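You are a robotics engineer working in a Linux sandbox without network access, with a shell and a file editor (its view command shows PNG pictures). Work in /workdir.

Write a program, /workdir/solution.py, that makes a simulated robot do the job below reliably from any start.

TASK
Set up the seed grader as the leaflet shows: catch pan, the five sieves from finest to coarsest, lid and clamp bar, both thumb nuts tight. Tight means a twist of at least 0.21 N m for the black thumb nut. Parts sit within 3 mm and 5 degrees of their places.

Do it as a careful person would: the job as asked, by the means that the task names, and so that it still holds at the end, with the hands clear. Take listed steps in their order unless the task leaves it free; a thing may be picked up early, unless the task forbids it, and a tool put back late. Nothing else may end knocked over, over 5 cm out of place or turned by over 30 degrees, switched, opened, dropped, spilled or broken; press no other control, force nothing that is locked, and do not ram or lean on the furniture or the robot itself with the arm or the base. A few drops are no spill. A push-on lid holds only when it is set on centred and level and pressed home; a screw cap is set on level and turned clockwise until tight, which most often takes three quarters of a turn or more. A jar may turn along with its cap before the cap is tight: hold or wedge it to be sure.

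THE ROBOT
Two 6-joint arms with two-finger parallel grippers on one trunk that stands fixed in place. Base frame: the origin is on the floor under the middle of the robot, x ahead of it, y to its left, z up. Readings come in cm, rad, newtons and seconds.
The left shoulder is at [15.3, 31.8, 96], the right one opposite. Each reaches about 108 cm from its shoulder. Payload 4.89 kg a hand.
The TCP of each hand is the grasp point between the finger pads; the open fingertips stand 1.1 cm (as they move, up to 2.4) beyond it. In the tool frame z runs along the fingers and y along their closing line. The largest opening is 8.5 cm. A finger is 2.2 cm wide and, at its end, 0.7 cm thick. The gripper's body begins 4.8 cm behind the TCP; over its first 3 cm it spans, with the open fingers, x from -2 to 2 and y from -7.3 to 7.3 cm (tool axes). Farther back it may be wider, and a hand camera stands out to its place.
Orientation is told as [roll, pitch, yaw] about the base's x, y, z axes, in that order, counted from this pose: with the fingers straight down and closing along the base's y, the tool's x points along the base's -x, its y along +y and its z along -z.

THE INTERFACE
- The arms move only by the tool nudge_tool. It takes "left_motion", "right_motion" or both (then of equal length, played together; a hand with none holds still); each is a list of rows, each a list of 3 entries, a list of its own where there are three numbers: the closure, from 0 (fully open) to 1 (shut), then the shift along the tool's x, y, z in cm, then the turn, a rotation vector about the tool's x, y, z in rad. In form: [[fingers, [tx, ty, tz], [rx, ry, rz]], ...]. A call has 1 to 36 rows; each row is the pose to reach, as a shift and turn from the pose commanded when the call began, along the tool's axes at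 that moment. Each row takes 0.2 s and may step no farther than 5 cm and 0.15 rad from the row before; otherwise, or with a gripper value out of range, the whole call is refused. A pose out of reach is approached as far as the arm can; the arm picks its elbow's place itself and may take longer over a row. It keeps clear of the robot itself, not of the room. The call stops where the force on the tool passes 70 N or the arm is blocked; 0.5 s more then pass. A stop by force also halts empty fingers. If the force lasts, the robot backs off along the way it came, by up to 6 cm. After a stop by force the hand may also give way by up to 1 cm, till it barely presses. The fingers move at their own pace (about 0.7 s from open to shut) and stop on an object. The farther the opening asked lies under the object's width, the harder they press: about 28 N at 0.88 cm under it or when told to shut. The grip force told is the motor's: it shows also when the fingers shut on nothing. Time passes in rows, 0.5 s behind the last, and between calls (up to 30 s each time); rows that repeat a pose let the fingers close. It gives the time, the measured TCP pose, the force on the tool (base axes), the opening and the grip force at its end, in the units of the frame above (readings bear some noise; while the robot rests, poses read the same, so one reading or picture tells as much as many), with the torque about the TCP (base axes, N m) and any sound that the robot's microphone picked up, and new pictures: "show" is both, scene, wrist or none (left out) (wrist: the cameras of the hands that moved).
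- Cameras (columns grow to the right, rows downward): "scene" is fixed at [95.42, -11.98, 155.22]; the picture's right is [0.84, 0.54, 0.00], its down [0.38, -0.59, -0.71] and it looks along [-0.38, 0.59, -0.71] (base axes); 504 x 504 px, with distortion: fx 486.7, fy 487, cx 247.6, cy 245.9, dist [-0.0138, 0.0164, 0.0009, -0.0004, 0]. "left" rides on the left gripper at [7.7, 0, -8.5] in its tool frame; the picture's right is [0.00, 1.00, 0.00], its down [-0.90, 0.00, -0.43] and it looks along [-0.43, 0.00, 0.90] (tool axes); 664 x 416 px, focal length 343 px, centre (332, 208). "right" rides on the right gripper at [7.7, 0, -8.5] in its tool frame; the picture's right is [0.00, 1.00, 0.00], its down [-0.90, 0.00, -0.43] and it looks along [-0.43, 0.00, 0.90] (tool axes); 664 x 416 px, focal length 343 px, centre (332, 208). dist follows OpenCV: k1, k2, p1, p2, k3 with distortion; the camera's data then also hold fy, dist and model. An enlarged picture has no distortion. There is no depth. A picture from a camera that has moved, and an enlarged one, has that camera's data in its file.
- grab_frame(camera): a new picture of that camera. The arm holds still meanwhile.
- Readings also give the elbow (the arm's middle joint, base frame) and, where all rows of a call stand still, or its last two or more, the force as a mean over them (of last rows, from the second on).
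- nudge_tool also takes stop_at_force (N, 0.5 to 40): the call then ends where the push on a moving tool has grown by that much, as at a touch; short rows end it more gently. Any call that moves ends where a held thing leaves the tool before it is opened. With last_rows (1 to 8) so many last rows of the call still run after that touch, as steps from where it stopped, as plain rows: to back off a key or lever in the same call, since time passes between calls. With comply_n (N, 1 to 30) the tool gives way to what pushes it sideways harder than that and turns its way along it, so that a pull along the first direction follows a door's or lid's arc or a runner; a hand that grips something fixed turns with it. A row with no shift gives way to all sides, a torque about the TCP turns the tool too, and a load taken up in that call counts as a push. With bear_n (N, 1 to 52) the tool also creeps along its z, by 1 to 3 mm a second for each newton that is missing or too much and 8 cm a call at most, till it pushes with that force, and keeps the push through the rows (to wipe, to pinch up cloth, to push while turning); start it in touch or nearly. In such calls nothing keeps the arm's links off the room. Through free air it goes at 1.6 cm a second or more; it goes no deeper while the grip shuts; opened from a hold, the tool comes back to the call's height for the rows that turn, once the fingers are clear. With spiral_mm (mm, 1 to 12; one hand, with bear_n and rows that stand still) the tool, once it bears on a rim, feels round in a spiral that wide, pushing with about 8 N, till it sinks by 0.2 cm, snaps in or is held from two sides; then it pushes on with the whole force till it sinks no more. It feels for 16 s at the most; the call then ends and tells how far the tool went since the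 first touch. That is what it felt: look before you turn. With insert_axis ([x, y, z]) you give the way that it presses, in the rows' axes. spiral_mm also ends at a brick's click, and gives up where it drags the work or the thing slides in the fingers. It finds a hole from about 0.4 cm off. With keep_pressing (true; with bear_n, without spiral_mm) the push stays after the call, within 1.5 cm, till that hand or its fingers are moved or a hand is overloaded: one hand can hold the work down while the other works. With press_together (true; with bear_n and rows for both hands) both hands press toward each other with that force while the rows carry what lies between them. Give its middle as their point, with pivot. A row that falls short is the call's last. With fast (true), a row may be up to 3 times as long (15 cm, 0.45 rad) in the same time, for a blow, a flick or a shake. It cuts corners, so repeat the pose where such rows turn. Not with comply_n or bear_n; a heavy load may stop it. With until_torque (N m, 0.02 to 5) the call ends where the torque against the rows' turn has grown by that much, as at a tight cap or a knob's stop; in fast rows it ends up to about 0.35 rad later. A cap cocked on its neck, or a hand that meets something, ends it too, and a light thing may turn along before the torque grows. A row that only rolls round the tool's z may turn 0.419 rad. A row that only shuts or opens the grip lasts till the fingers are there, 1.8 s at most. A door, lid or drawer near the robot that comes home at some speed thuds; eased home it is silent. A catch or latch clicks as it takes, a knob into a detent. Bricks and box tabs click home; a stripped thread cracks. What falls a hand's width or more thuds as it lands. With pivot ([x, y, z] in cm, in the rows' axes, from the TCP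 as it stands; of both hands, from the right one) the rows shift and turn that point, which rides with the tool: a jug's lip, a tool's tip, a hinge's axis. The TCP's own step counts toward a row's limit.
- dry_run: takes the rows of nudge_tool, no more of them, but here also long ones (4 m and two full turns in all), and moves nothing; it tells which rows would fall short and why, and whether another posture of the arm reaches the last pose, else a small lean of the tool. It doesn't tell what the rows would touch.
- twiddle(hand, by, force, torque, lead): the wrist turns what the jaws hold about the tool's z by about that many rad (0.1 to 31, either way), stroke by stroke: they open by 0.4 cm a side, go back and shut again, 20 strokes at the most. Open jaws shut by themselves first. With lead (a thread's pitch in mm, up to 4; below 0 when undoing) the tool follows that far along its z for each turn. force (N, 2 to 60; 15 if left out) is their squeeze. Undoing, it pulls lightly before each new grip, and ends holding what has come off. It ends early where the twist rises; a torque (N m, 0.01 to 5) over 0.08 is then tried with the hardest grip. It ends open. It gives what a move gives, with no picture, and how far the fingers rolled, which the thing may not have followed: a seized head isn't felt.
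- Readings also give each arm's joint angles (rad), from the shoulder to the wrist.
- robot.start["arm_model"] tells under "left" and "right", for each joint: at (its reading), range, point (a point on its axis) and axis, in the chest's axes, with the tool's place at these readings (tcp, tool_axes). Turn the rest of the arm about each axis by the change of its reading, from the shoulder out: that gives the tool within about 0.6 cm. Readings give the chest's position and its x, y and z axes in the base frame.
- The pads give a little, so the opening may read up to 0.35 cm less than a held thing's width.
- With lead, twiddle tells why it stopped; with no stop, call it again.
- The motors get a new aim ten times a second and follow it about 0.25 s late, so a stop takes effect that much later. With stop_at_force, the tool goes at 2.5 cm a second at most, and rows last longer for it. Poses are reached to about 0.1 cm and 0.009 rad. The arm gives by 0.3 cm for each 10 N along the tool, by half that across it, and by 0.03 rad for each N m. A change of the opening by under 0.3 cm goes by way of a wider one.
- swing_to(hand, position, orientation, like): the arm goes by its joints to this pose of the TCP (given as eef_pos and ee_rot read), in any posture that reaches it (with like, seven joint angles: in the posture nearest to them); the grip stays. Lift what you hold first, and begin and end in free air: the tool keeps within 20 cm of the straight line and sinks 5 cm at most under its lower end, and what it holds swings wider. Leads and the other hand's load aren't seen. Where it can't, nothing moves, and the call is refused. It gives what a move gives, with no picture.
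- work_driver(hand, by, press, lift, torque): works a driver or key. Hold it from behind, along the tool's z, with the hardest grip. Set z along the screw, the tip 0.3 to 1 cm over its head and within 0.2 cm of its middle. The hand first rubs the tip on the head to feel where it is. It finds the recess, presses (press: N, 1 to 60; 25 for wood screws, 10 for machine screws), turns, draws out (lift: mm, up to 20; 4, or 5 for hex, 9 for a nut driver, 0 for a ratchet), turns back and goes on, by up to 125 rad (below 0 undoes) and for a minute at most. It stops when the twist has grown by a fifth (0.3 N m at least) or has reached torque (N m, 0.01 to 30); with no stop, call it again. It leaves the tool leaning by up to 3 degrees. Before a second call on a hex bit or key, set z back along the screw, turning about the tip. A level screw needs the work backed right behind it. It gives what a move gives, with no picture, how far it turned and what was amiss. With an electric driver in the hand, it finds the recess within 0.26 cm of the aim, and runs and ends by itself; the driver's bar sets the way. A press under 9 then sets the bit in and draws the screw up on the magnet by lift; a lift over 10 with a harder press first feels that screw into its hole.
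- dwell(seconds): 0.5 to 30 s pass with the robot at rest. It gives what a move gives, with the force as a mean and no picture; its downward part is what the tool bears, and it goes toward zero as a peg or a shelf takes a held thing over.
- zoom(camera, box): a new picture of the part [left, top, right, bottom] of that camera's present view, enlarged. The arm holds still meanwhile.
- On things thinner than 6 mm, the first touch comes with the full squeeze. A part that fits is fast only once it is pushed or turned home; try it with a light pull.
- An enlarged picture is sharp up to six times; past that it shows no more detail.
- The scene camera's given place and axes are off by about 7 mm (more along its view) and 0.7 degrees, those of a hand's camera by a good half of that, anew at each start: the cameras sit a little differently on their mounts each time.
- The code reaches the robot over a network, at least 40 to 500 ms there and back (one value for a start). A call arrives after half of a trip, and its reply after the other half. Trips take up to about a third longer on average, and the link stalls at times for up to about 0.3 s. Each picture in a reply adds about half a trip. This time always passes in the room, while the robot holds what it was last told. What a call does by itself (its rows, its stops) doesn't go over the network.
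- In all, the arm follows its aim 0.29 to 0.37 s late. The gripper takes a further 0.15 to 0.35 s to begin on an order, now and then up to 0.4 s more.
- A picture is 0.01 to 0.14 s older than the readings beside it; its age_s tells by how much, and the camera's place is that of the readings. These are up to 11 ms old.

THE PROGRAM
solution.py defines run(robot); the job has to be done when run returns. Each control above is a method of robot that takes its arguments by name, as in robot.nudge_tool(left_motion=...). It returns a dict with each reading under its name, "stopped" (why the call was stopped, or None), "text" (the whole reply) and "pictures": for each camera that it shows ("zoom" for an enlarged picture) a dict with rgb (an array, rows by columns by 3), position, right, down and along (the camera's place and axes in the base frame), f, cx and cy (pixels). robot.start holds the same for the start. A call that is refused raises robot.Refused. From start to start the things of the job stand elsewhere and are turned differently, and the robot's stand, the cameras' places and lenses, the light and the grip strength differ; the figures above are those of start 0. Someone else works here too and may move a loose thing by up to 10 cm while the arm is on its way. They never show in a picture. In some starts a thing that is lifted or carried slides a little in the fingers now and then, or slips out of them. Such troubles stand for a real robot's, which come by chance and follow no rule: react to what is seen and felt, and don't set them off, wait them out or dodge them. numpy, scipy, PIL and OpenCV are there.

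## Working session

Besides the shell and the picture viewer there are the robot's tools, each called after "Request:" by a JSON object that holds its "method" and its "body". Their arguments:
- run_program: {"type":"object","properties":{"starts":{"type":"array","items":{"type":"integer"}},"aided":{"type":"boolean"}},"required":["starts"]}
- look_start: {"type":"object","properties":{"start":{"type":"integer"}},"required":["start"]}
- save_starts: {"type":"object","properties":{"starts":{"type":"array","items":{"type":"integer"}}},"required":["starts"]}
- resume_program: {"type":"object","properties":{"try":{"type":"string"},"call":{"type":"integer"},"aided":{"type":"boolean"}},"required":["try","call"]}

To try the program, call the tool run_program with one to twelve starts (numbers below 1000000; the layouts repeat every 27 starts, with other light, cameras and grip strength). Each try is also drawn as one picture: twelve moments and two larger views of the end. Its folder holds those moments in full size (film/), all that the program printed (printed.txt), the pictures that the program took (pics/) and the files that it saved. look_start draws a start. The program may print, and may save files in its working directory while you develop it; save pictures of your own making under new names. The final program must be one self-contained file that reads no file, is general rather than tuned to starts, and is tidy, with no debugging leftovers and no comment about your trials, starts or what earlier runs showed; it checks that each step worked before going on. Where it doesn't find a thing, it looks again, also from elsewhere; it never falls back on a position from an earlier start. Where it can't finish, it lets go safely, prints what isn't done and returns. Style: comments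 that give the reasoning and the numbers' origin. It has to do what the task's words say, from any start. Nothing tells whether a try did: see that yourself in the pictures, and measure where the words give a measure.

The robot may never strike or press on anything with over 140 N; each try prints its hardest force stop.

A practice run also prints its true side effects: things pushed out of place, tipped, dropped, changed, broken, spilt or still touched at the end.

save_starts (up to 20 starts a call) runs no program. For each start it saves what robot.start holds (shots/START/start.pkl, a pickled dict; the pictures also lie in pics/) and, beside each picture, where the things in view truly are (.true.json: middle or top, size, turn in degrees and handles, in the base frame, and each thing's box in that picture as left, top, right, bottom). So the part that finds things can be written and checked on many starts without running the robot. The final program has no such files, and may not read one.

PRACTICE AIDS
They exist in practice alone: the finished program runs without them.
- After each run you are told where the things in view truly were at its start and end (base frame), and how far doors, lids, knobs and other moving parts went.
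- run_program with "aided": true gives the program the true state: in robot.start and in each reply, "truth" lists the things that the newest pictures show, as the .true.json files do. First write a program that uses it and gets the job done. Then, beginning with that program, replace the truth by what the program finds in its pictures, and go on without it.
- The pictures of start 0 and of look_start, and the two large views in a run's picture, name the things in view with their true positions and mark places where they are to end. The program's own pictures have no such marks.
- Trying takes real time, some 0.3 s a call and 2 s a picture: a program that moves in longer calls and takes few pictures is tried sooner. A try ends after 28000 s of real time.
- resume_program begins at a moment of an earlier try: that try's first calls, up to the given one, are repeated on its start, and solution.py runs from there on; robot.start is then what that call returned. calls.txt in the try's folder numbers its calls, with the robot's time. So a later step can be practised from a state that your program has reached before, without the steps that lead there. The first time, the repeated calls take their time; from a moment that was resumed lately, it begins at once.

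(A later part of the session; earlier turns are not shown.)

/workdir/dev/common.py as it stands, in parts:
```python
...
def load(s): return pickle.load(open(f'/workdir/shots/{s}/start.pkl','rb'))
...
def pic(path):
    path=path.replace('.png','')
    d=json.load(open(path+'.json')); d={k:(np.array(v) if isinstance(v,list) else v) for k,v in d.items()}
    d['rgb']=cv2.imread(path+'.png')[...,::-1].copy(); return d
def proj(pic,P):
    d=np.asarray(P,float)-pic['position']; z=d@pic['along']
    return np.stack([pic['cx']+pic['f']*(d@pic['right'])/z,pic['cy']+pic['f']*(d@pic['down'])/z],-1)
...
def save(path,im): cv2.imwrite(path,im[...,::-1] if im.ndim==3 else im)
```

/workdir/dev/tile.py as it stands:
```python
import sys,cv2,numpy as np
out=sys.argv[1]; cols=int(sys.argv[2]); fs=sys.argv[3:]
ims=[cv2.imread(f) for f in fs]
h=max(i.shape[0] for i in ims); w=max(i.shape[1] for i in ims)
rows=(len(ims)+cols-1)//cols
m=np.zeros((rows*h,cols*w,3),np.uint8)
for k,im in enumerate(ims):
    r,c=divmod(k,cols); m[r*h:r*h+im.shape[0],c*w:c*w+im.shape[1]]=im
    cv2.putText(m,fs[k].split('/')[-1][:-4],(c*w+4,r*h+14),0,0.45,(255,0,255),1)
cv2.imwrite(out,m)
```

Request:
{"method": "run_program", "body": {"starts": [0,1,2,3,4,5,6,8,9,10,11,12], "aided": true}}

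```text
start 0: the program ran to its end; ended at 81 s after 36 calls; force stops 0; side effects: none; picture: runs/017_start0/film.png
truly, at the start (base frame, cm): seed grader stand middle [65.4, 62.9, 86.6], turned -145.0 degrees; catch pan middle [56.3, 75.7, 75.6], turned -14.0 degrees; blue sieve middle [77.0, 53.6, 75.6], turned 32.0 degrees; green sieve middle [38.5, 72.6, 75.6], turned -146.0 degrees; yellow sieve middle [92.1, 42.4, 75.6], turned -59.0 degrees; orange sieve middle [47.4, 49.7, 75.6], turned 135.0 degrees; red sieve middle [66.6, 40.7, 75.6], turned 147.0 degrees; white sieve lid middle [54.0, 93.7, 75.2], turned 83.0 degrees; clamp bar middle [52.3, 56.7, 74.6], turned -52.0 degrees; black thumb nut middle [71.7, 32.1, 74.9], turned -8.0 degrees; black thumb nut middle [54.9, 31.5, 74.9], turned -15.0 degrees; grey cage middle [24.0, 85.6, 76.1], turned -45.0 degrees
truly, at the end (base frame, cm): seed grader stand middle [65.4, 62.9, 86.6], turned -145.0 degrees; catch pan middle [56.3, 75.7, 75.6], turned -14.0 degrees; blue sieve middle [77.0, 53.6, 75.6], turned 32.0 degrees; green sieve middle [38.5, 72.6, 75.6], turned -146.0 degrees; yellow sieve middle [92.1, 42.4, 75.6], turned -59.0 degrees; orange sieve middle [47.4, 49.7, 75.6], turned 135.0 degrees; red sieve middle [66.6, 40.7, 75.6], turned 147.0 degrees; white sieve lid middle [54.0, 93.7, 75.2], turned 83.0 degrees; clamp bar middle [52.3, 56.7, 74.6], turned -52.0 degrees; black thumb nut middle [71.7, 32.1, 74.9], turned -8.0 degrees; black thumb nut middle [54.9, 31.5, 74.9], turned -15.0 degrees; grey cage middle [24.0, 85.6, 76.1], turned -45.0 degrees; grey cage middle [28.6, 90.2, 76.1], turned -45.0 degrees; grey cage middle [33.2, 94.8, 76.1], turned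 -45.0 degrees; orange nozzle middle [15.8, 91.0, 76.8], turned -45.0 degrees; orange nozzle middle [12.7, 94.0, 76.8], turned -45.0 degrees

start 1: the program ran to its end; ended at 102 s after 45 calls; force stops 0; side effects: none; picture: runs/017_start1/film.png
truly, at the start (base frame, cm): seed grader stand middle [88.2, -5.0, 86.6], turned -78.0 degrees; catch pan middle [95.6, 16.3, 75.6], turned 164.0 degrees; blue sieve middle [87.5, -22.7, 75.6], turned -79.0 degrees; green sieve middle [84.5, 15.3, 75.6], turned 172.0 degrees; yellow sieve middle [70.6, -38.5, 75.6], turned 176.0 degrees; orange sieve middle [66.9, -5.2, 75.6], turned -159.0 degrees; red sieve middle [68.3, -27.1, 75.6], turned 12.0 degrees; white sieve lid middle [66.9, 9.2, 75.2], turned -14.0 degrees; clamp bar middle [76.2, 0.2, 74.6], turned -82.0 degrees; black thumb nut middle [95.8, -29.3, 74.9], turned -53.0 degrees; black thumb nut middle [67.5, -18.3, 74.9], turned 42.0 degrees; grey cage middle [77.5, 38.5, 76.1], turned -90.0 degrees; grey cage middle [84.0, 38.5, 76.1], turned -90.0 degrees; orange nozzle middle [75.5, 48.2, 76.8], turned -90.0 degrees; grey cage middle [90.5, 38.5, 76.1], turned -90.0 degrees
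truly, at the end (base frame, cm): seed grader stand middle [88.2, -5.0, 86.6], turned -78.0 degrees; catch pan middle [95.6, 16.3, 75.6], turned 164.0 degrees; blue sieve middle [86.4, -28.8, 75.6], turned -76.0 degrees; green sieve middle [84.5, 15.3, 75.6], turned 172.0 degrees; yellow sieve middle [70.6, -38.5, 75.6], turned 176.0 degrees; orange sieve middle [66.9, -5.2, 75.6], turned -159.0 degrees; red sieve middle [68.3, -27.1, 75.6], turned 12.0 degrees; white sieve lid middle [66.9, 9.2, 75.2], turned -14.0 degrees; clamp bar middle [76.2, 0.2, 74.6], turned -82.0 degrees; black thumb nut middle [95.8, -29.3, 74.9], turned -53.0 degrees; black thumb nut middle [67.5, -18.3, 74.9], turned 42.0 degrees; grey cage middle [84.0, 38.5, 76.1], turned -90.0 degrees; grey cage middle [77.5, 38.5, 76.1], turned -90.0 degrees; leaflet middle [113.9, 4.3, 87.3], turned -90.0 degrees; orange nozzle middle [75.5, 48.2, 76.8], turned -90.0 degrees; orange nozzle middle [75.5, 52.5, 76.8], turned -90.0 degrees

start 2: the program ran to its end; ended at 68 s after 36 calls; force stops 0; side effects: none; picture: runs/017_start2/film.png
truly, at the start (base frame, cm): seed grader stand middle [62.1, 50.4, 86.6], turned 149.0 degrees; catch pan middle [48.6, 67.8, 75.6], turned -65.0 degrees; blue sieve middle [68.2, 63.4, 75.6], turned 129.0 degrees; green sieve middle [44.9, 81.7, 75.6], turned 22.0 degrees; yellow sieve middle [82.2, 32.8, 75.6], turned 51.0 degrees; orange sieve middle [61.8, 71.6, 75.6], turned -54.0 degrees; red sieve middle [88.8, 44.7, 75.6], turned -92.0 degrees; white sieve lid middle [38.9, 60.2, 75.2], turned 94.0 degrees; clamp bar middle [50.0, 44.5, 74.6], turned -57.0 degrees; black thumb nut middle [77.6, 41.8, 74.9], turned -151.0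 degrees; black thumb nut middle [71.7, 27.9, 74.9], turned -104.0 degrees; grey cage middle [27.6, 82.0, 76.1], turned -45.0 degrees
truly, at the end (base frame, cm): seed grader stand middle [62.1, 50.4, 86.6], turned 149.0 degrees; catch pan middle [48.6, 67.8, 75.6], turned -65.0 degrees; blue sieve middle [68.2, 63.4, 75.6], turned 129.0 degrees; green sieve middle [44.9, 81.7, 75.6], turned 22.0 degrees; yellow sieve middle [82.2, 32.8, 75.6], turned 51.0 degrees; orange sieve middle [61.8, 71.6, 75.6], turned -54.0 degrees; red sieve middle [88.8, 44.7, 75.6], turned -92.0 degrees; white sieve lid middle [38.9, 60.2, 75.2], turned 94.0 degrees; clamp bar middle [50.0, 44.5, 74.6], turned -57.0 degrees; black thumb nut middle [77.6, 41.8, 74.9], turned -151.0 degrees; black thumb nut middle [71.7, 27.9, 74.9], turned -104.0 degrees; grey cage middle [36.8, 91.2, 76.1], turned -45.0 degrees; grey cage middle [32.2, 86.6, 76.1], turned -45.0 degrees; grey cage middle [27.6, 82.0, 76.1], turned -45.0 degrees; orange nozzle middle [19.3, 87.5, 76.8], turned -45.0 degrees; orange nozzle middle [16.2, 90.5, 76.8], turned -45.0 degrees

start 3: the program ran to its end; ended at 107 s after 48 calls; force stops 0; side effects: none; picture: runs/017_start3/film.png
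truly, at the start (base frame, cm): seed grader stand middle [84.9, -8.6, 86.6], turned -100.0 degrees; catch pan middle [76.4, 19.3, 75.6], turned 128.0 degrees; blue sieve middle [88.7, -27.7, 75.6], turned -85.0 degrees; green sieve middle [90.7, 25.7, 75.6], turned 10.0 degrees; yellow sieve middle [96.4, -39.8, 75.6], turned -173.0 degrees; orange sieve middle [92.7, 9.1, 75.6], turned 93.0 degrees; red sieve middle [80.0, -42.5, 75.6], turned -36.0 degrees; white sieve lid middle [69.9, 4.9, 75.2], turned -119.0 degrees; clamp bar middle [67.4, -11.9, 74.6], turned 68.0 degrees; black thumb nut middle [82.3, 9.5, 74.9], turned 115.0 degrees; black thumb nut middle [78.8, -31.4, 74.9], turned 84.0 degrees; grey cage middle [77.5, 38.5, 76.1], turned -90.0 degrees
truly, at the end (base frame, cm): seed grader stand middle [84.9, -8.6, 86.6], turned -100.0 degrees; catch pan middle [76.4, 19.3, 75.6], turned 128.0 degrees; blue sieve middle [88.7, -27.7, 75.6], turned -85.0 degrees; green sieve middle [90.7, 25.7, 75.6], turned 10.0 degrees; yellow sieve middle [96.4, -39.8, 75.6], turned -173.0 degrees; orange sieve middle [92.7, 9.1, 75.6], turned 93.0 degrees; red sieve middle [80.0, -42.5, 75.6], turned -36.0 degrees; white sieve lid middle [69.9, 4.9, 75.2], turned -119.0 degrees; clamp bar middle [67.4, -11.9, 74.6], turned 68.0 degrees; black thumb nut middle [82.3, 9.5, 74.9], turned 115.0 degrees; black thumb nut middle [78.8, -31.4, 74.9], turned 84.0 degrees; grey cage middle [90.5, 38.5, 76.1], turned -90.0 degrees; grey cage middle [84.0, 38.5, 76.1], turned -90.0 degrees; grey cage middle [77.5, 38.5, 76.1], turned -90.0 degrees; orange nozzle middle [75.5, 48.2, 76.8], turned -90.0 degrees; orange nozzle middle [75.5, 52.5, 76.8], turned -90.0 degrees

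start 4: the program ran to its end; ended at 92 s after 43 calls; force stops 0; side effects: none; picture: runs/017_start4/film.png
truly, at the start (base frame, cm): seed grader stand middle [82.5, -13.2, 86.6], turned -176.0 degrees; catch pan middle [78.0, 1.4, 75.6], turned -87.0 degrees; blue sieve middle [90.1, -33.2, 75.6], turned -53.0 degrees; green sieve middle [86.5, 11.6, 75.6], turned -175.0 degrees; yellow sieve middle [93.4, -48.8, 75.6], turned 177.0 degrees; orange sieve middle [89.4, 0.7, 75.6], turned -81.0 degrees; red sieve middle [66.9, -24.6, 75.6], turned 110.0 degrees; white sieve lid middle [66.3, 9.1, 75.2], turned -30.0 degrees; clamp bar middle [74.7, -52.4, 74.6], turned 144.0 degrees; black thumb nut middle [73.6, -38.1, 74.9], turned -119.0 degrees; black thumb nut middle [78.8, -23.0, 74.9], turned -82.0 degrees; grey cage middle [77.5, 28.5, 76.1], turned -90.0 degrees
truly, at the end (base frame, cm): seed grader stand middle [82.5, -13.2, 86.6], turned -176.0 degrees; catch pan middle [78.0, 1.4, 75.6], turned -87.0 degrees; blue sieve middle [90.1, -33.2, 75.6], turned -53.0 degrees; green sieve middle [86.5, 11.6, 75.6], turned -175.0 degrees; yellow sieve middle [93.4, -48.8, 75.6], turned 177.0 degrees; orange sieve middle [89.4, 0.7, 75.6], turned -81.0 degrees; red sieve middle [66.9, -24.6, 75.6], turned 110.0 degrees; white sieve lid middle [66.3, 9.1, 75.2], turned -30.0 degrees; clamp bar middle [74.7, -52.4, 74.6], turned 144.0 degrees; black thumb nut middle [73.6, -38.1, 74.9], turned -119.0 degrees; black thumb nut middle [78.8, -23.0, 74.9], turned -82.0 degrees; grey cage middle [77.5, 28.5, 76.1], turned -90.0 degrees; grey cage middle [84.0, 28.5, 76.1], turned -90.0 degrees; grey cage middle [90.5, 28.5, 76.1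], turned -90.0 degrees; nozzle block middle [75.5, 42.5, 75.0], turned -90.0 degrees

start 5: the program ran to its end; ended at 110 s after 47 calls; force stops 0; side effects: none; picture: runs/017_start5/film.png
truly, at the start (base frame, cm): seed grader stand middle [84.6, -13.8, 86.6], turned 97.0 degrees; catch pan middle [78.9, 1.7, 75.6], turned 3.0 degrees; blue sieve middle [93.9, -43.6, 75.6], turned 142.0 degrees; green sieve middle [92.0, 10.8, 75.6], turned -21.0 degrees; yellow sieve middle [71.4, -45.5, 75.6], turned 109.0 degrees; orange sieve middle [74.6, 13.8, 75.6], turned 76.0 degrees; red sieve middle [70.6, -19.1, 75.6], turned 69.0 degrees; white sieve lid middle [66.3, -4.0, 75.2], turned -58.0 degrees; clamp bar middle [80.9, -30.9, 74.6], turned -153.0 degrees; black thumb nut middle [67.3, -33.0, 74.9], turned -57.0 degrees; black thumb nut middle [96.7, -23.4, 74.9], turned -85.0 degrees
truly, at the end (base frame, cm): seed grader stand middle [84.6, -13.8, 86.6], turned 97.0 degrees; catch pan middle [78.9, 1.7, 75.6], turned 3.0 degrees; blue sieve middle [93.9, -43.6, 75.6], turned 142.0 degrees; green sieve middle [92.0, 10.8, 75.6], turned -21.0 degrees; yellow sieve middle [71.4, -45.5, 75.6], turned 109.0 degrees; orange sieve middle [74.6, 13.8, 75.6], turned 76.0 degrees; red sieve middle [70.6, -19.1, 75.6], turned 69.0 degrees; white sieve lid middle [66.3, -4.0, 75.2], turned -58.0 degrees; clamp bar middle [80.9, -30.9, 74.6], turned -153.0 degrees; black thumb nut middle [67.3, -33.0, 74.9], turned -57.0 degrees; black thumb nut middle [96.7, -23.4, 74.9], turned -85.0 degrees; grey cage middle [77.5, 28.5, 76.1], turned -90.0 degrees; grey cage middle [84.0, 28.5, 76.1], turned -90.0 degrees; grey cage middle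 [90.5, 28.5, 76.1], turned -90.0 degrees; nozzle block middle [75.5, 42.5, 75.0], turned -90.0 degrees; orange nozzle middle [75.5, 46.8, 76.8], turned -90.0 degrees

start 6: the program ran to its end; ended at 107 s after 48 calls; force stops 0; side effects: none; picture: runs/017_start6/film.png
truly, at the start (base frame, cm): seed grader stand middle [88.6, -9.3, 86.6], turned -95.0 degrees; catch pan middle [79.4, 11.2, 75.6], turned -87.0 degrees; blue sieve middle [95.7, -33.3, 75.6], turned -163.0 degrees; green sieve middle [73.4, 25.3, 75.6], turned -88.0 degrees; yellow sieve middle [77.1, -26.0, 75.6], turned 106.0 degrees; orange sieve middle [93.2, 8.9, 75.6], turned -100.0 degrees; red sieve middle [81.3, -37.8, 75.6], turned -162.0 degrees; white sieve lid middle [67.5, 10.8, 75.2], turned -120.0 degrees; clamp bar middle [68.5, -2.2, 74.6], turned 140.0 degrees; black thumb nut middle [76.9, -15.6, 74.9], turned -3.0 degrees; black thumb nut middle [63.1, -26.0, 74.9], turned 33.0 degrees; grey cage middle [77.5, 38.5, 76.1], turned -90.0 degrees; grey cage middle [84.0, 38.5, 76.1], turned -90.0 degrees
truly, at the end (base frame, cm): seed grader stand middle [88.6, -9.3, 86.6], turned -95.0 degrees; catch pan middle [79.4, 11.2, 75.6], turned -87.0 degrees; blue sieve middle [95.7, -33.3, 75.6], turned -163.0 degrees; green sieve middle [73.4, 25.3, 75.6], turned -88.0 degrees; yellow sieve middle [77.1, -26.0, 75.6], turned 106.0 degrees; orange sieve middle [93.2, 8.9, 75.6], turned -100.0 degrees; red sieve middle [81.3, -37.8, 75.6], turned -162.0 degrees; white sieve lid middle [67.5, 10.8, 75.2], turned -120.0 degrees; clamp bar middle [68.5, -2.2, 74.6], turned 140.0 degrees; black thumb nut middle [76.9, -15.6, 74.9], turned -3.0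 degrees; black thumb nut middle [63.1, -26.0, 74.9], turned 33.0 degrees; grey cage middle [77.5, 38.5, 76.1], turned -90.0 degrees; grey cage middle [84.0, 38.5, 76.1], turned -90.0 degrees; grey cage middle [90.5, 38.5, 76.1], turned -90.0 degrees; nozzle block middle [75.5, 52.5, 75.0], turned -90.0 degrees; orange nozzle middle [75.5, 56.8, 76.8], turned -90.0 degrees

start 8: the program ran to its end; ended at 118 s after 45 calls; force stops 0; side effects: none; picture: runs/017_start8/film.png
truly, at the start (base frame, cm): seed grader stand middle [86.7, -10.0, 86.6], turned -96.0 degrees; catch pan middle [79.7, 8.7, 75.6], turned -68.0 degrees; blue sieve middle [70.8, -31.7, 75.6], turned 86.0 degrees; green sieve middle [85.2, 21.6, 75.6], turned 48.0 degrees; yellow sieve middle [90.4, -39.0, 75.6], turned -118.0 degrees; orange sieve middle [92.2, 7.8, 75.6], turned -114.0 degrees; red sieve middle [89.8, -27.7, 75.6], turned 98.0 degrees; white sieve lid middle [73.4, -3.0, 75.2], turned 171.0 degrees; clamp bar middle [74.2, -17.0, 74.6], turned -91.0 degrees; black thumb nut middle [68.3, -11.6, 74.9], turned 64.0 degrees; black thumb nut middle [70.2, 5.7, 74.9], turned -126.0 degrees
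truly, at the end (base frame, cm): seed grader stand middle [86.7, -10.0, 86.6], turned -96.0 degrees; catch pan middle [79.7, 8.7, 75.6], turned -68.0 degrees; blue sieve middle [70.8, -31.7, 75.6], turned 86.0 degrees; green sieve middle [85.2, 21.6, 75.6], turned 48.0 degrees; yellow sieve middle [90.4, -39.0, 75.6], turned -118.0 degrees; orange sieve middle [92.2, 7.8, 75.6], turned -114.0 degrees; red sieve middle [89.8, -27.7, 75.6], turned 98.0 degrees; white sieve lid middle [73.4, -3.0, 75.2], turned 171.0 degrees; clamp bar middle [74.2, -17.0, 74.6], turned -91.0 degrees; black thumb nut middle [68.3, -11.6, 74.9], turned 64.0 degrees; black thumb nut middle [70.2, 5.7, 74.9], turned -126.0 degrees; grey cage middle [84.0, 38.5, 76.1], turned -90.0 degrees; grey cage middle [90.5, 38.5, 76.1], turned -90.0 degrees; grey cage middle [77.5, 38.5, 76.1], turned -90.0 degrees; orange nozzle middle [75.5, 48.2, 76.8], turned -90.0 degrees; orange nozzle middle [75.5, 52.5, 76.8], turned -90.0 degrees

start 9: the program ran to its end; ended at 104 s after 45 calls; force stops 0; side effects: none; picture: runs/017_start9/film.png
truly, at the start (base frame, cm): seed grader stand middle [83.9, -5.4, 86.6], turned -92.0 degrees; catch pan middle [82.4, 9.9, 75.6], turned -102.0 degrees; blue sieve middle [87.0, -23.0, 75.6], turned -21.0 degrees; green sieve middle [95.5, 27.8, 75.6], turned 55.0 degrees; yellow sieve middle [83.8, -44.0, 75.6], turned -11.0 degrees; orange sieve middle [94.1, 9.7, 75.6], turned -107.0 degrees; red sieve middle [72.0, -39.2, 75.6], turned -5.0 degrees; white sieve lid middle [75.3, 25.1, 75.2], turned -50.0 degrees; clamp bar middle [68.4, -15.2, 74.6], turned -15.0 degrees; black thumb nut middle [75.2, -30.3, 74.9], turned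 -157.0 degrees; black thumb nut middle [63.7, 1.0, 74.9], turned -94.0 degrees
truly, at the end (base frame, cm): seed grader stand middle [83.9, -5.4, 86.6], turned -92.0 degrees; catch pan middle [82.4, 9.9, 75.6], turned -102.0 degrees; blue sieve middle [87.0, -23.0, 75.6], turned -21.0 degrees; green sieve middle [95.5, 27.8, 75.6], turned 55.0 degrees; yellow sieve middle [83.8, -44.0, 75.6], turned -11.0 degrees; orange sieve middle [94.1, 9.7, 75.6], turned -107.0 degrees; red sieve middle [72.0, -39.2, 75.6], turned -5.0 degrees; white sieve lid middle [75.3, 25.1, 75.2], turned -50.0 degrees; clamp bar middle [68.4, -15.2, 74.6], turned -15.0 degrees; black thumb nut middle [75.2, -30.3, 74.9], turned -157.0 degrees; black thumb nut middle [63.7, 1.0, 74.9], turned -94.0 degrees; grey cage middle [77.5, 38.5, 76.1], turned -90.0 degrees; grey cage middle [84.0, 38.5, 76.1], turned -90.0 degrees; grey cage middle [90.5, 38.5, 76.1], turned -90.0 degrees

start 10: the program ran to its end; ended at 104 s after 47 calls; force stops 0; side effects: none; picture: runs/017_start10/film.png
truly, at the start (base frame, cm): seed grader stand middle [88.6, -4.7, 86.6], turned -86.0 degrees; catch pan middle [63.1, -12.5, 75.6], turned 43.0 degrees; blue sieve middle [74.5, -38.3, 75.6], turned -86.0 degrees; green sieve middle [75.0, 26.4, 75.6], turned -145.0 degrees; yellow sieve middle [88.3, -36.6, 75.6], turned 111.0 degrees; orange sieve middle [95.4, 17.3, 75.6], turned 173.0 degrees; red sieve middle [86.7, -24.5, 75.6], turned 26.0 degrees; white sieve lid middle [82.5, 12.9, 75.2], turned 116.0 degrees; clamp bar middle [76.1, -6.6, 74.6], turned -69.0 degrees; black thumb nut middle [69.1, -26.9, 74.9], turned 35.0 degrees; black thumb nut middle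 [76.9, -22.9, 74.9], turned -128.0 degrees
truly, at the end (base frame, cm): seed grader stand middle [88.6, -4.7, 86.6], turned -86.0 degrees; catch pan middle [63.1, -12.5, 75.6], turned 43.0 degrees; blue sieve middle [74.5, -38.3, 75.6], turned -86.0 degrees; green sieve middle [75.0, 26.4, 75.6], turned -145.0 degrees; yellow sieve middle [88.3, -36.6, 75.6], turned 111.0 degrees; orange sieve middle [95.4, 17.3, 75.6], turned 173.0 degrees; red sieve middle [86.7, -24.5, 75.6], turned 26.0 degrees; white sieve lid middle [82.5, 12.9, 75.2], turned 116.0 degrees; clamp bar middle [76.1, -6.6, 74.6], turned -69.0 degrees; black thumb nut middle [69.1, -26.9, 74.9], turned 35.0 degrees; grey cage middle [77.5, 38.5, 76.1], turned -90.0 degrees; grey cage middle [84.0, 38.5, 76.1], turned -90.0 degrees; grey cage middle [90.5, 38.5, 76.1], turned -90.0 degrees; orange nozzle middle [75.5, 48.2, 76.8], turned -90.0 degrees; orange nozzle middle [75.5, 52.5, 76.8], turned -90.0 degrees; nozzle block middle [75.5, 52.5, 75.0], turned -90.0 degrees

start 11: the program ran to its end; ended at 120 s after 48 calls; force stops 0; side effects: none; picture: runs/017_start11/film.png
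truly, at the start (base frame, cm): seed grader stand middle [87.0, -6.5, 86.6], turned -68.0 degrees; catch pan middle [81.6, 9.5, 75.6], turned -92.0 degrees; blue sieve middle [84.3, -28.1, 75.6], turned -69.0 degrees; green sieve middle [79.1, 25.8, 75.6], turned 115.0 degrees; yellow sieve middle [69.4, -23.2, 75.6], turned -4.0 degrees; orange sieve middle [93.3, 12.0, 75.6], turned -106.0 degrees; red sieve middle [96.9, -46.4, 75.6], turned -9.0 degrees; white sieve lid middle [91.6, 23.0, 75.2], turned 88.0 degrees; clamp bar middle [67.8, -0.5, 74.6], turned 146.0 degrees; black thumb nut middle [71.8, -11.6, 74.9], turned -149.0 degrees; black thumb nut middle [73.3, -32.7, 74.9], turned -11.0 degrees; grey cage middle [77.5, 38.5, 76.1], turned -90.0 degrees; grey cage middle [84.0, 38.5, 76.1], turned -90.0 degrees
truly, at the end (base frame, cm): seed grader stand middle [87.0, -6.5, 86.6], turned -68.0 degrees; catch pan middle [81.6, 9.5, 75.6], turned -92.0 degrees; blue sieve middle [84.3, -28.1, 75.6], turned -69.0 degrees; green sieve middle [79.1, 25.8, 75.6], turned 115.0 degrees; yellow sieve middle [69.4, -23.2, 75.6], turned -4.0 degrees; orange sieve middle [93.3, 12.0, 75.6], turned -106.0 degrees; red sieve middle [96.9, -46.4, 75.6], turned -9.0 degrees; white sieve lid middle [91.6, 23.0, 75.2], turned 88.0 degrees; clamp bar middle [67.8, -0.5, 74.6], turned 146.0 degrees; black thumb nut middle [71.8, -11.6, 74.9], turned -149.0 degrees; black thumb nut middle [73.3, -32.7, 74.9], turned -11.0 degrees; grey cage middle [77.5, 38.5, 76.1], turned -90.0 degrees; grey cage middle [84.0, 38.5, 76.1], turned -90.0 degrees; grey cage middle [90.5, 38.5, 76.1], turned -90.0 degrees; orange nozzle middle [75.5, 48.2, 76.8], turned -90.0 degrees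; orange nozzle middle [75.5, 52.5, 76.8], turned -90.0 degrees

start 12: the program ran to its end; ended at 80 s after 36 calls; force stops 0; side effects: none; picture: runs/017_start12/film.png
truly, at the start (base frame, cm): seed grader stand middle [67.9, 59.7, 86.6], turned 113.0 degrees; catch pan middle [47.1, 65.8, 75.6], turned -14.0 degrees; blue sieve middle [67.0, 38.0, 75.6], turned 75.0 degrees; green sieve middle [37.1, 78.8, 75.6], turned -130.0 degrees; yellow sieve middle [79.0, 44.7, 75.6], turned 109.0 degrees; orange sieve middle [46.5, 86.5, 75.6], turned 27.0 degrees; red sieve middle [75.6, 27.8, 75.6], turned 179.0 degrees; white sieve lid middle [29.7, 69.9, 75.2], turned -109.0 degrees; clamp bar middle [51.2, 47.9, 74.6], turned 95.0 degrees; black thumb nut middle [89.5, 55.7, 74.9], turned -161.0 degrees; black thumb nut middle [58.5, 32.9, 74.9], turned 171.0 degrees; orange nozzle middle [15.8, 91.0, 76.8], turned -45.0 degrees; grey cage middle [24.0, 85.6, 76.1], turned -45.0 degrees; grey cage middle [28.6, 90.2, 76.1], turned -45.0 degrees; orange nozzle middle [12.7, 94.0, 76.8], turned -45.0 degrees; orange nozzle middle [9.7, 97.1, 76.8], turned -45.0 degrees
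truly, at the end (base frame, cm): seed grader stand middle [67.9, 59.7, 86.6], turned 113.0 degrees; catch pan middle [47.1, 65.8, 75.6], turned -14.0 degrees; blue sieve middle [67.0, 38.0, 75.6], turned 75.0 degrees; green sieve middle [37.1, 78.8, 75.6], turned -130.0 degrees; yellow sieve middle [79.0, 44.7, 75.6], turned 109.0 degrees; orange sieve middle [46.5, 86.5, 75.6], turned 27.0 degrees; red sieve middle [75.6, 27.8, 75.6], turned 179.0 degrees; white sieve lid middle [29.7, 69.9, 75.2], turned -109.0 degrees; clamp bar middle [51.2, 47.9, 74.6], turned 95.0 degrees; black thumb nut middle [89.5, 55.7, 74.9], turned -161.0 degrees; black thumb nut middle [58.5, 32.9, 74.9], turned 171.0 degrees; grey cage middle [24.0, 85.6, 76.1], turned -45.0 degrees; grey cage middle [28.6, 90.2, 76.1], turned -45.0 degrees; grey cage middle [33.2, 94.8, 76.1], turned -45.0 degrees; orange nozzle middle [15.8, 91.0, 76.8], turned -45.0 degrees; orange nozzle middle [12.7, 94.0, 76.8], turned -45.0 degrees
```

```bash
cd /workdir; ls runs/016_start22/pics; python3 dev/tile.py dev/t.png 3 $(ls runs/016_start22/pics/*left.png | tail -n +2 | head -12)
```

```text
000_left.json
000_left.png
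000_right.json
000_right.png
000_scene.json
000_scene.png
004_scene.json
004_scene.png
005_zoom.json
005_zoom.png
006_zoom.json
006_zoom.png
007_zoom.json
007_zoom.png
008_zoom.json
008_zoom.png
011_left.json
011_left.png
014_left.json
014_left.png
017_left.json
017_left.png
020_left.json
020_left.png
025_left.json
025_left.png
028_left.json
028_left.png
030_left.json
030_left.png
033_left.json
033_left.png
035_left.json
035_left.png
038_left.json
038_left.png
040_left.json
040_left.png
043_left.json
043_left.png
047_left.json
047_left.png
```

View /workdir/dev/t.png

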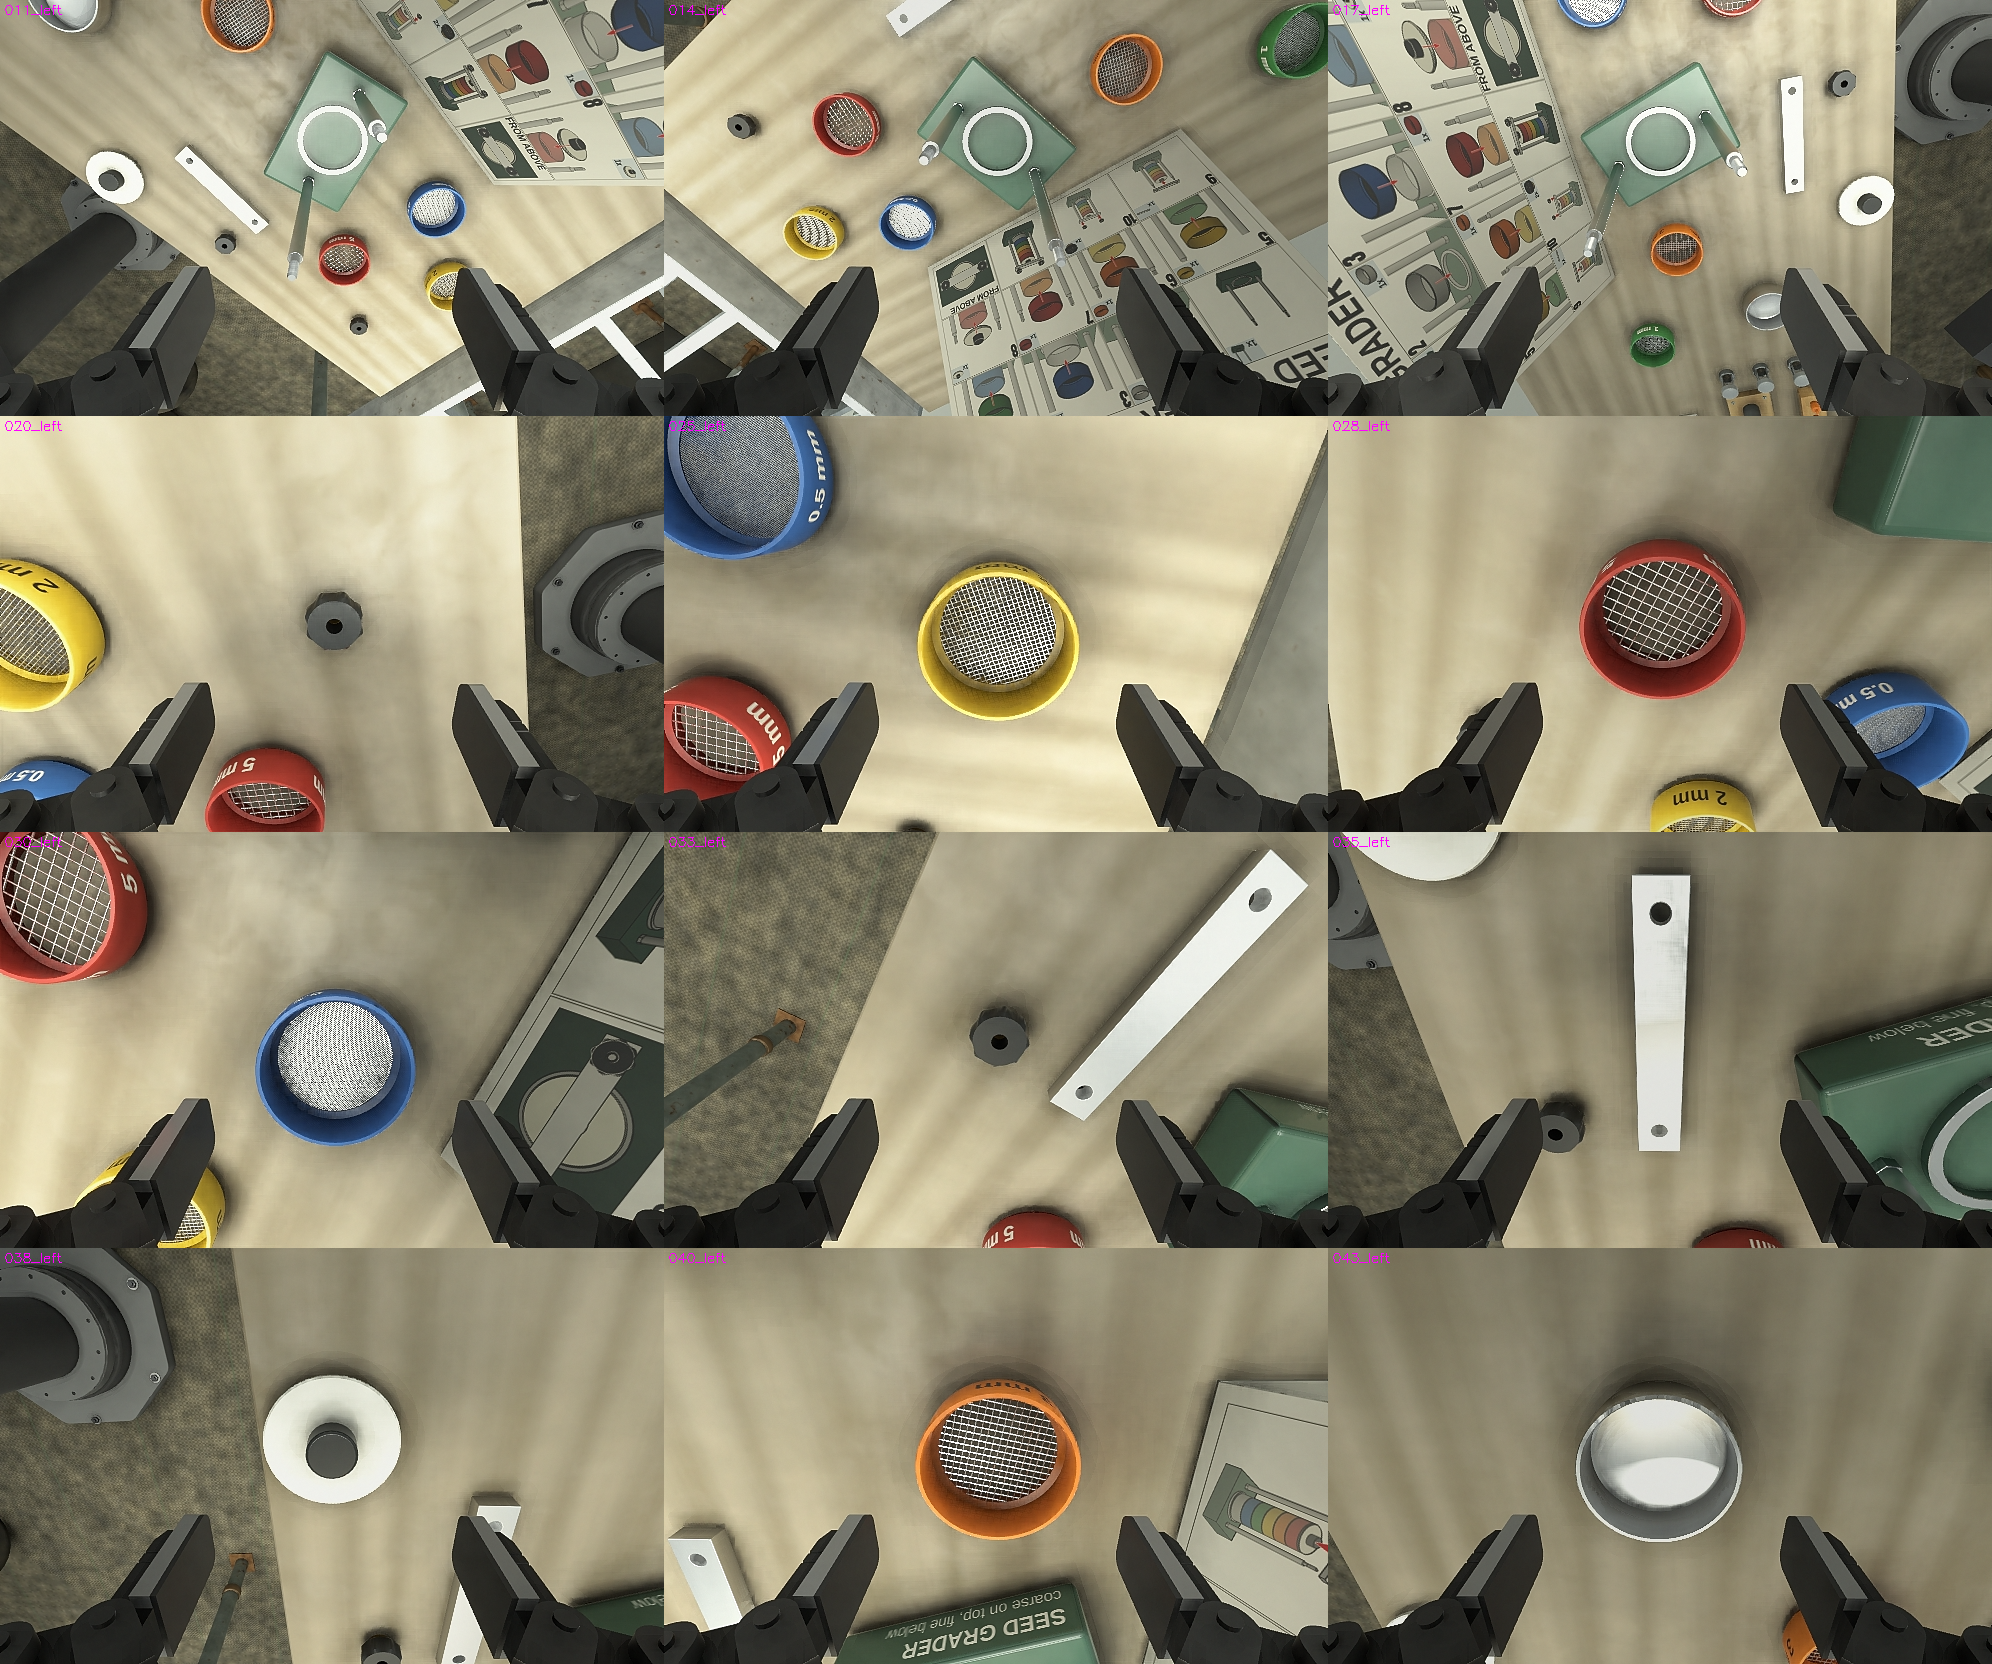

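```bash
cd /workdir; python3 dev/tile.py dev/t.png 4 $(for d in runs/016_* runs/017_*; do ls $d/pics/*scene.png | tail -1; done)
```

```text
(no output)
```

View /workdir/dev/t.png

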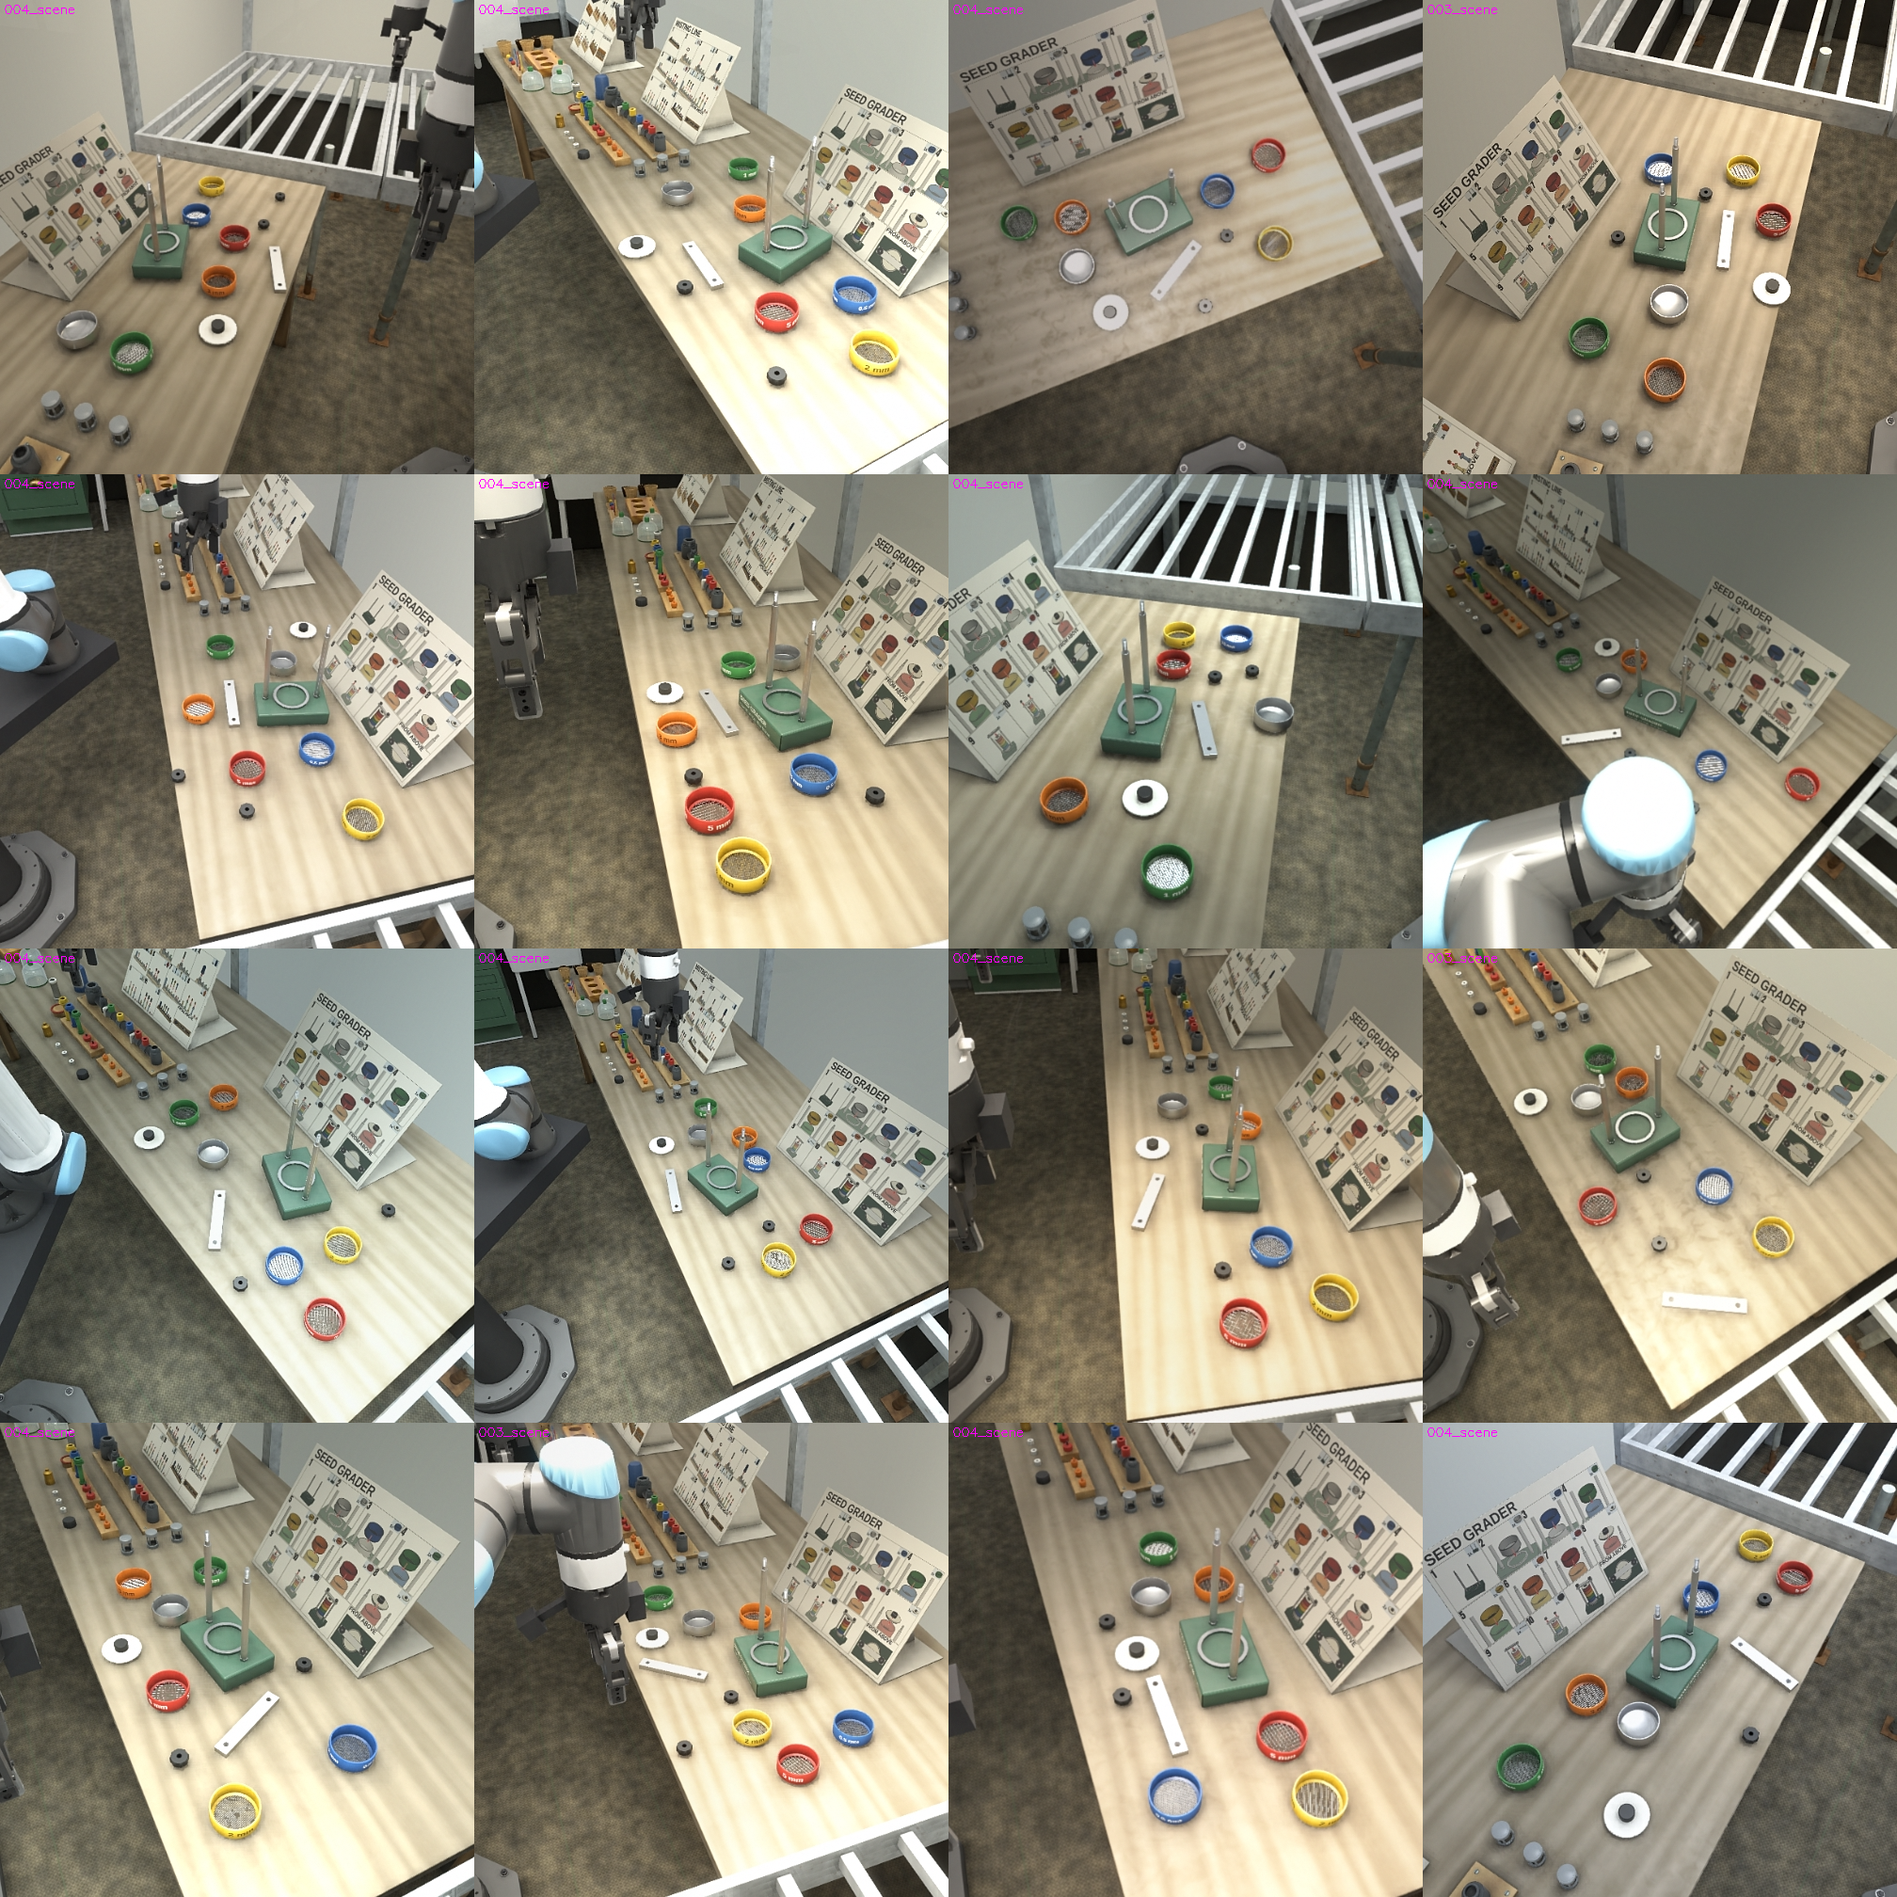

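```bash
cd /workdir; cat > dev/data.py <<'EOF'
import json,glob,sys,os,numpy as np
sys.path.insert(0,'/workdir/dev')
from common import pic,save,rect,proj
def dataset(d):
    log=json.load(open(d+'/log.json')); fs=[f for f in sorted(glob.glob(d+'/pics/*.png')) if '/000_' not in f]
    assert len(fs)==len(log),(len(fs),len(log))
    for l,f in zip(log,fs): l['file']=f
    return log
def dirs(): return sorted([d for d in glob.glob('/workdir/runs/*') if os.path.exists(d+'/log.json')],key=lambda d:int(d.split('start')[1]))
EOF
python3 - <<'EOF'
import sys; sys.path.insert(0,'dev')
from data import *
import cv2
rows=[]
for d in ['runs/016_start24','runs/017_start11','runs/017_start4']:
    L=dataset(d); row=[]
    for tag in ['catch pan','yellow sieve','lid','first nut','clamp bar']:
        l=[x for x in L if x['tag']==tag][0]; p=pic(l['file']); P=np.array(l['poses'][l['cam']][:3]); P[2]=75.5
        u,v=proj(p,P); h=110 if 'nut' not in tag else 45
        if 'bar' in tag: h=170
        im=cv2.getRectSubPix(p['rgb'],(2*h,2*h),(float(u),float(v))); row.append(cv2.resize(im,(400,400),interpolation=cv2.INTER_CUBIC))
    rows.append(np.hstack(row))
L=dataset('runs/016_start24'); row=[]
for d,i in (('runs/016_start24',5),('runs/016_start24',7),('runs/017_start11',5),('runs/017_start4',6),('runs/016_start16',7)):
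    l=dataset(d)[i]; p=pic(l['file']); im=cv2.getRectSubPix(p['rgb'],(280,280),(332,150)); row.append(cv2.resize(im,(400,400),interpolation=cv2.INTER_CUBIC))
rows.append(np.hstack(row))
save('dev/t.png',np.vstack(rows))
EOF
```

```text
(no output)
```

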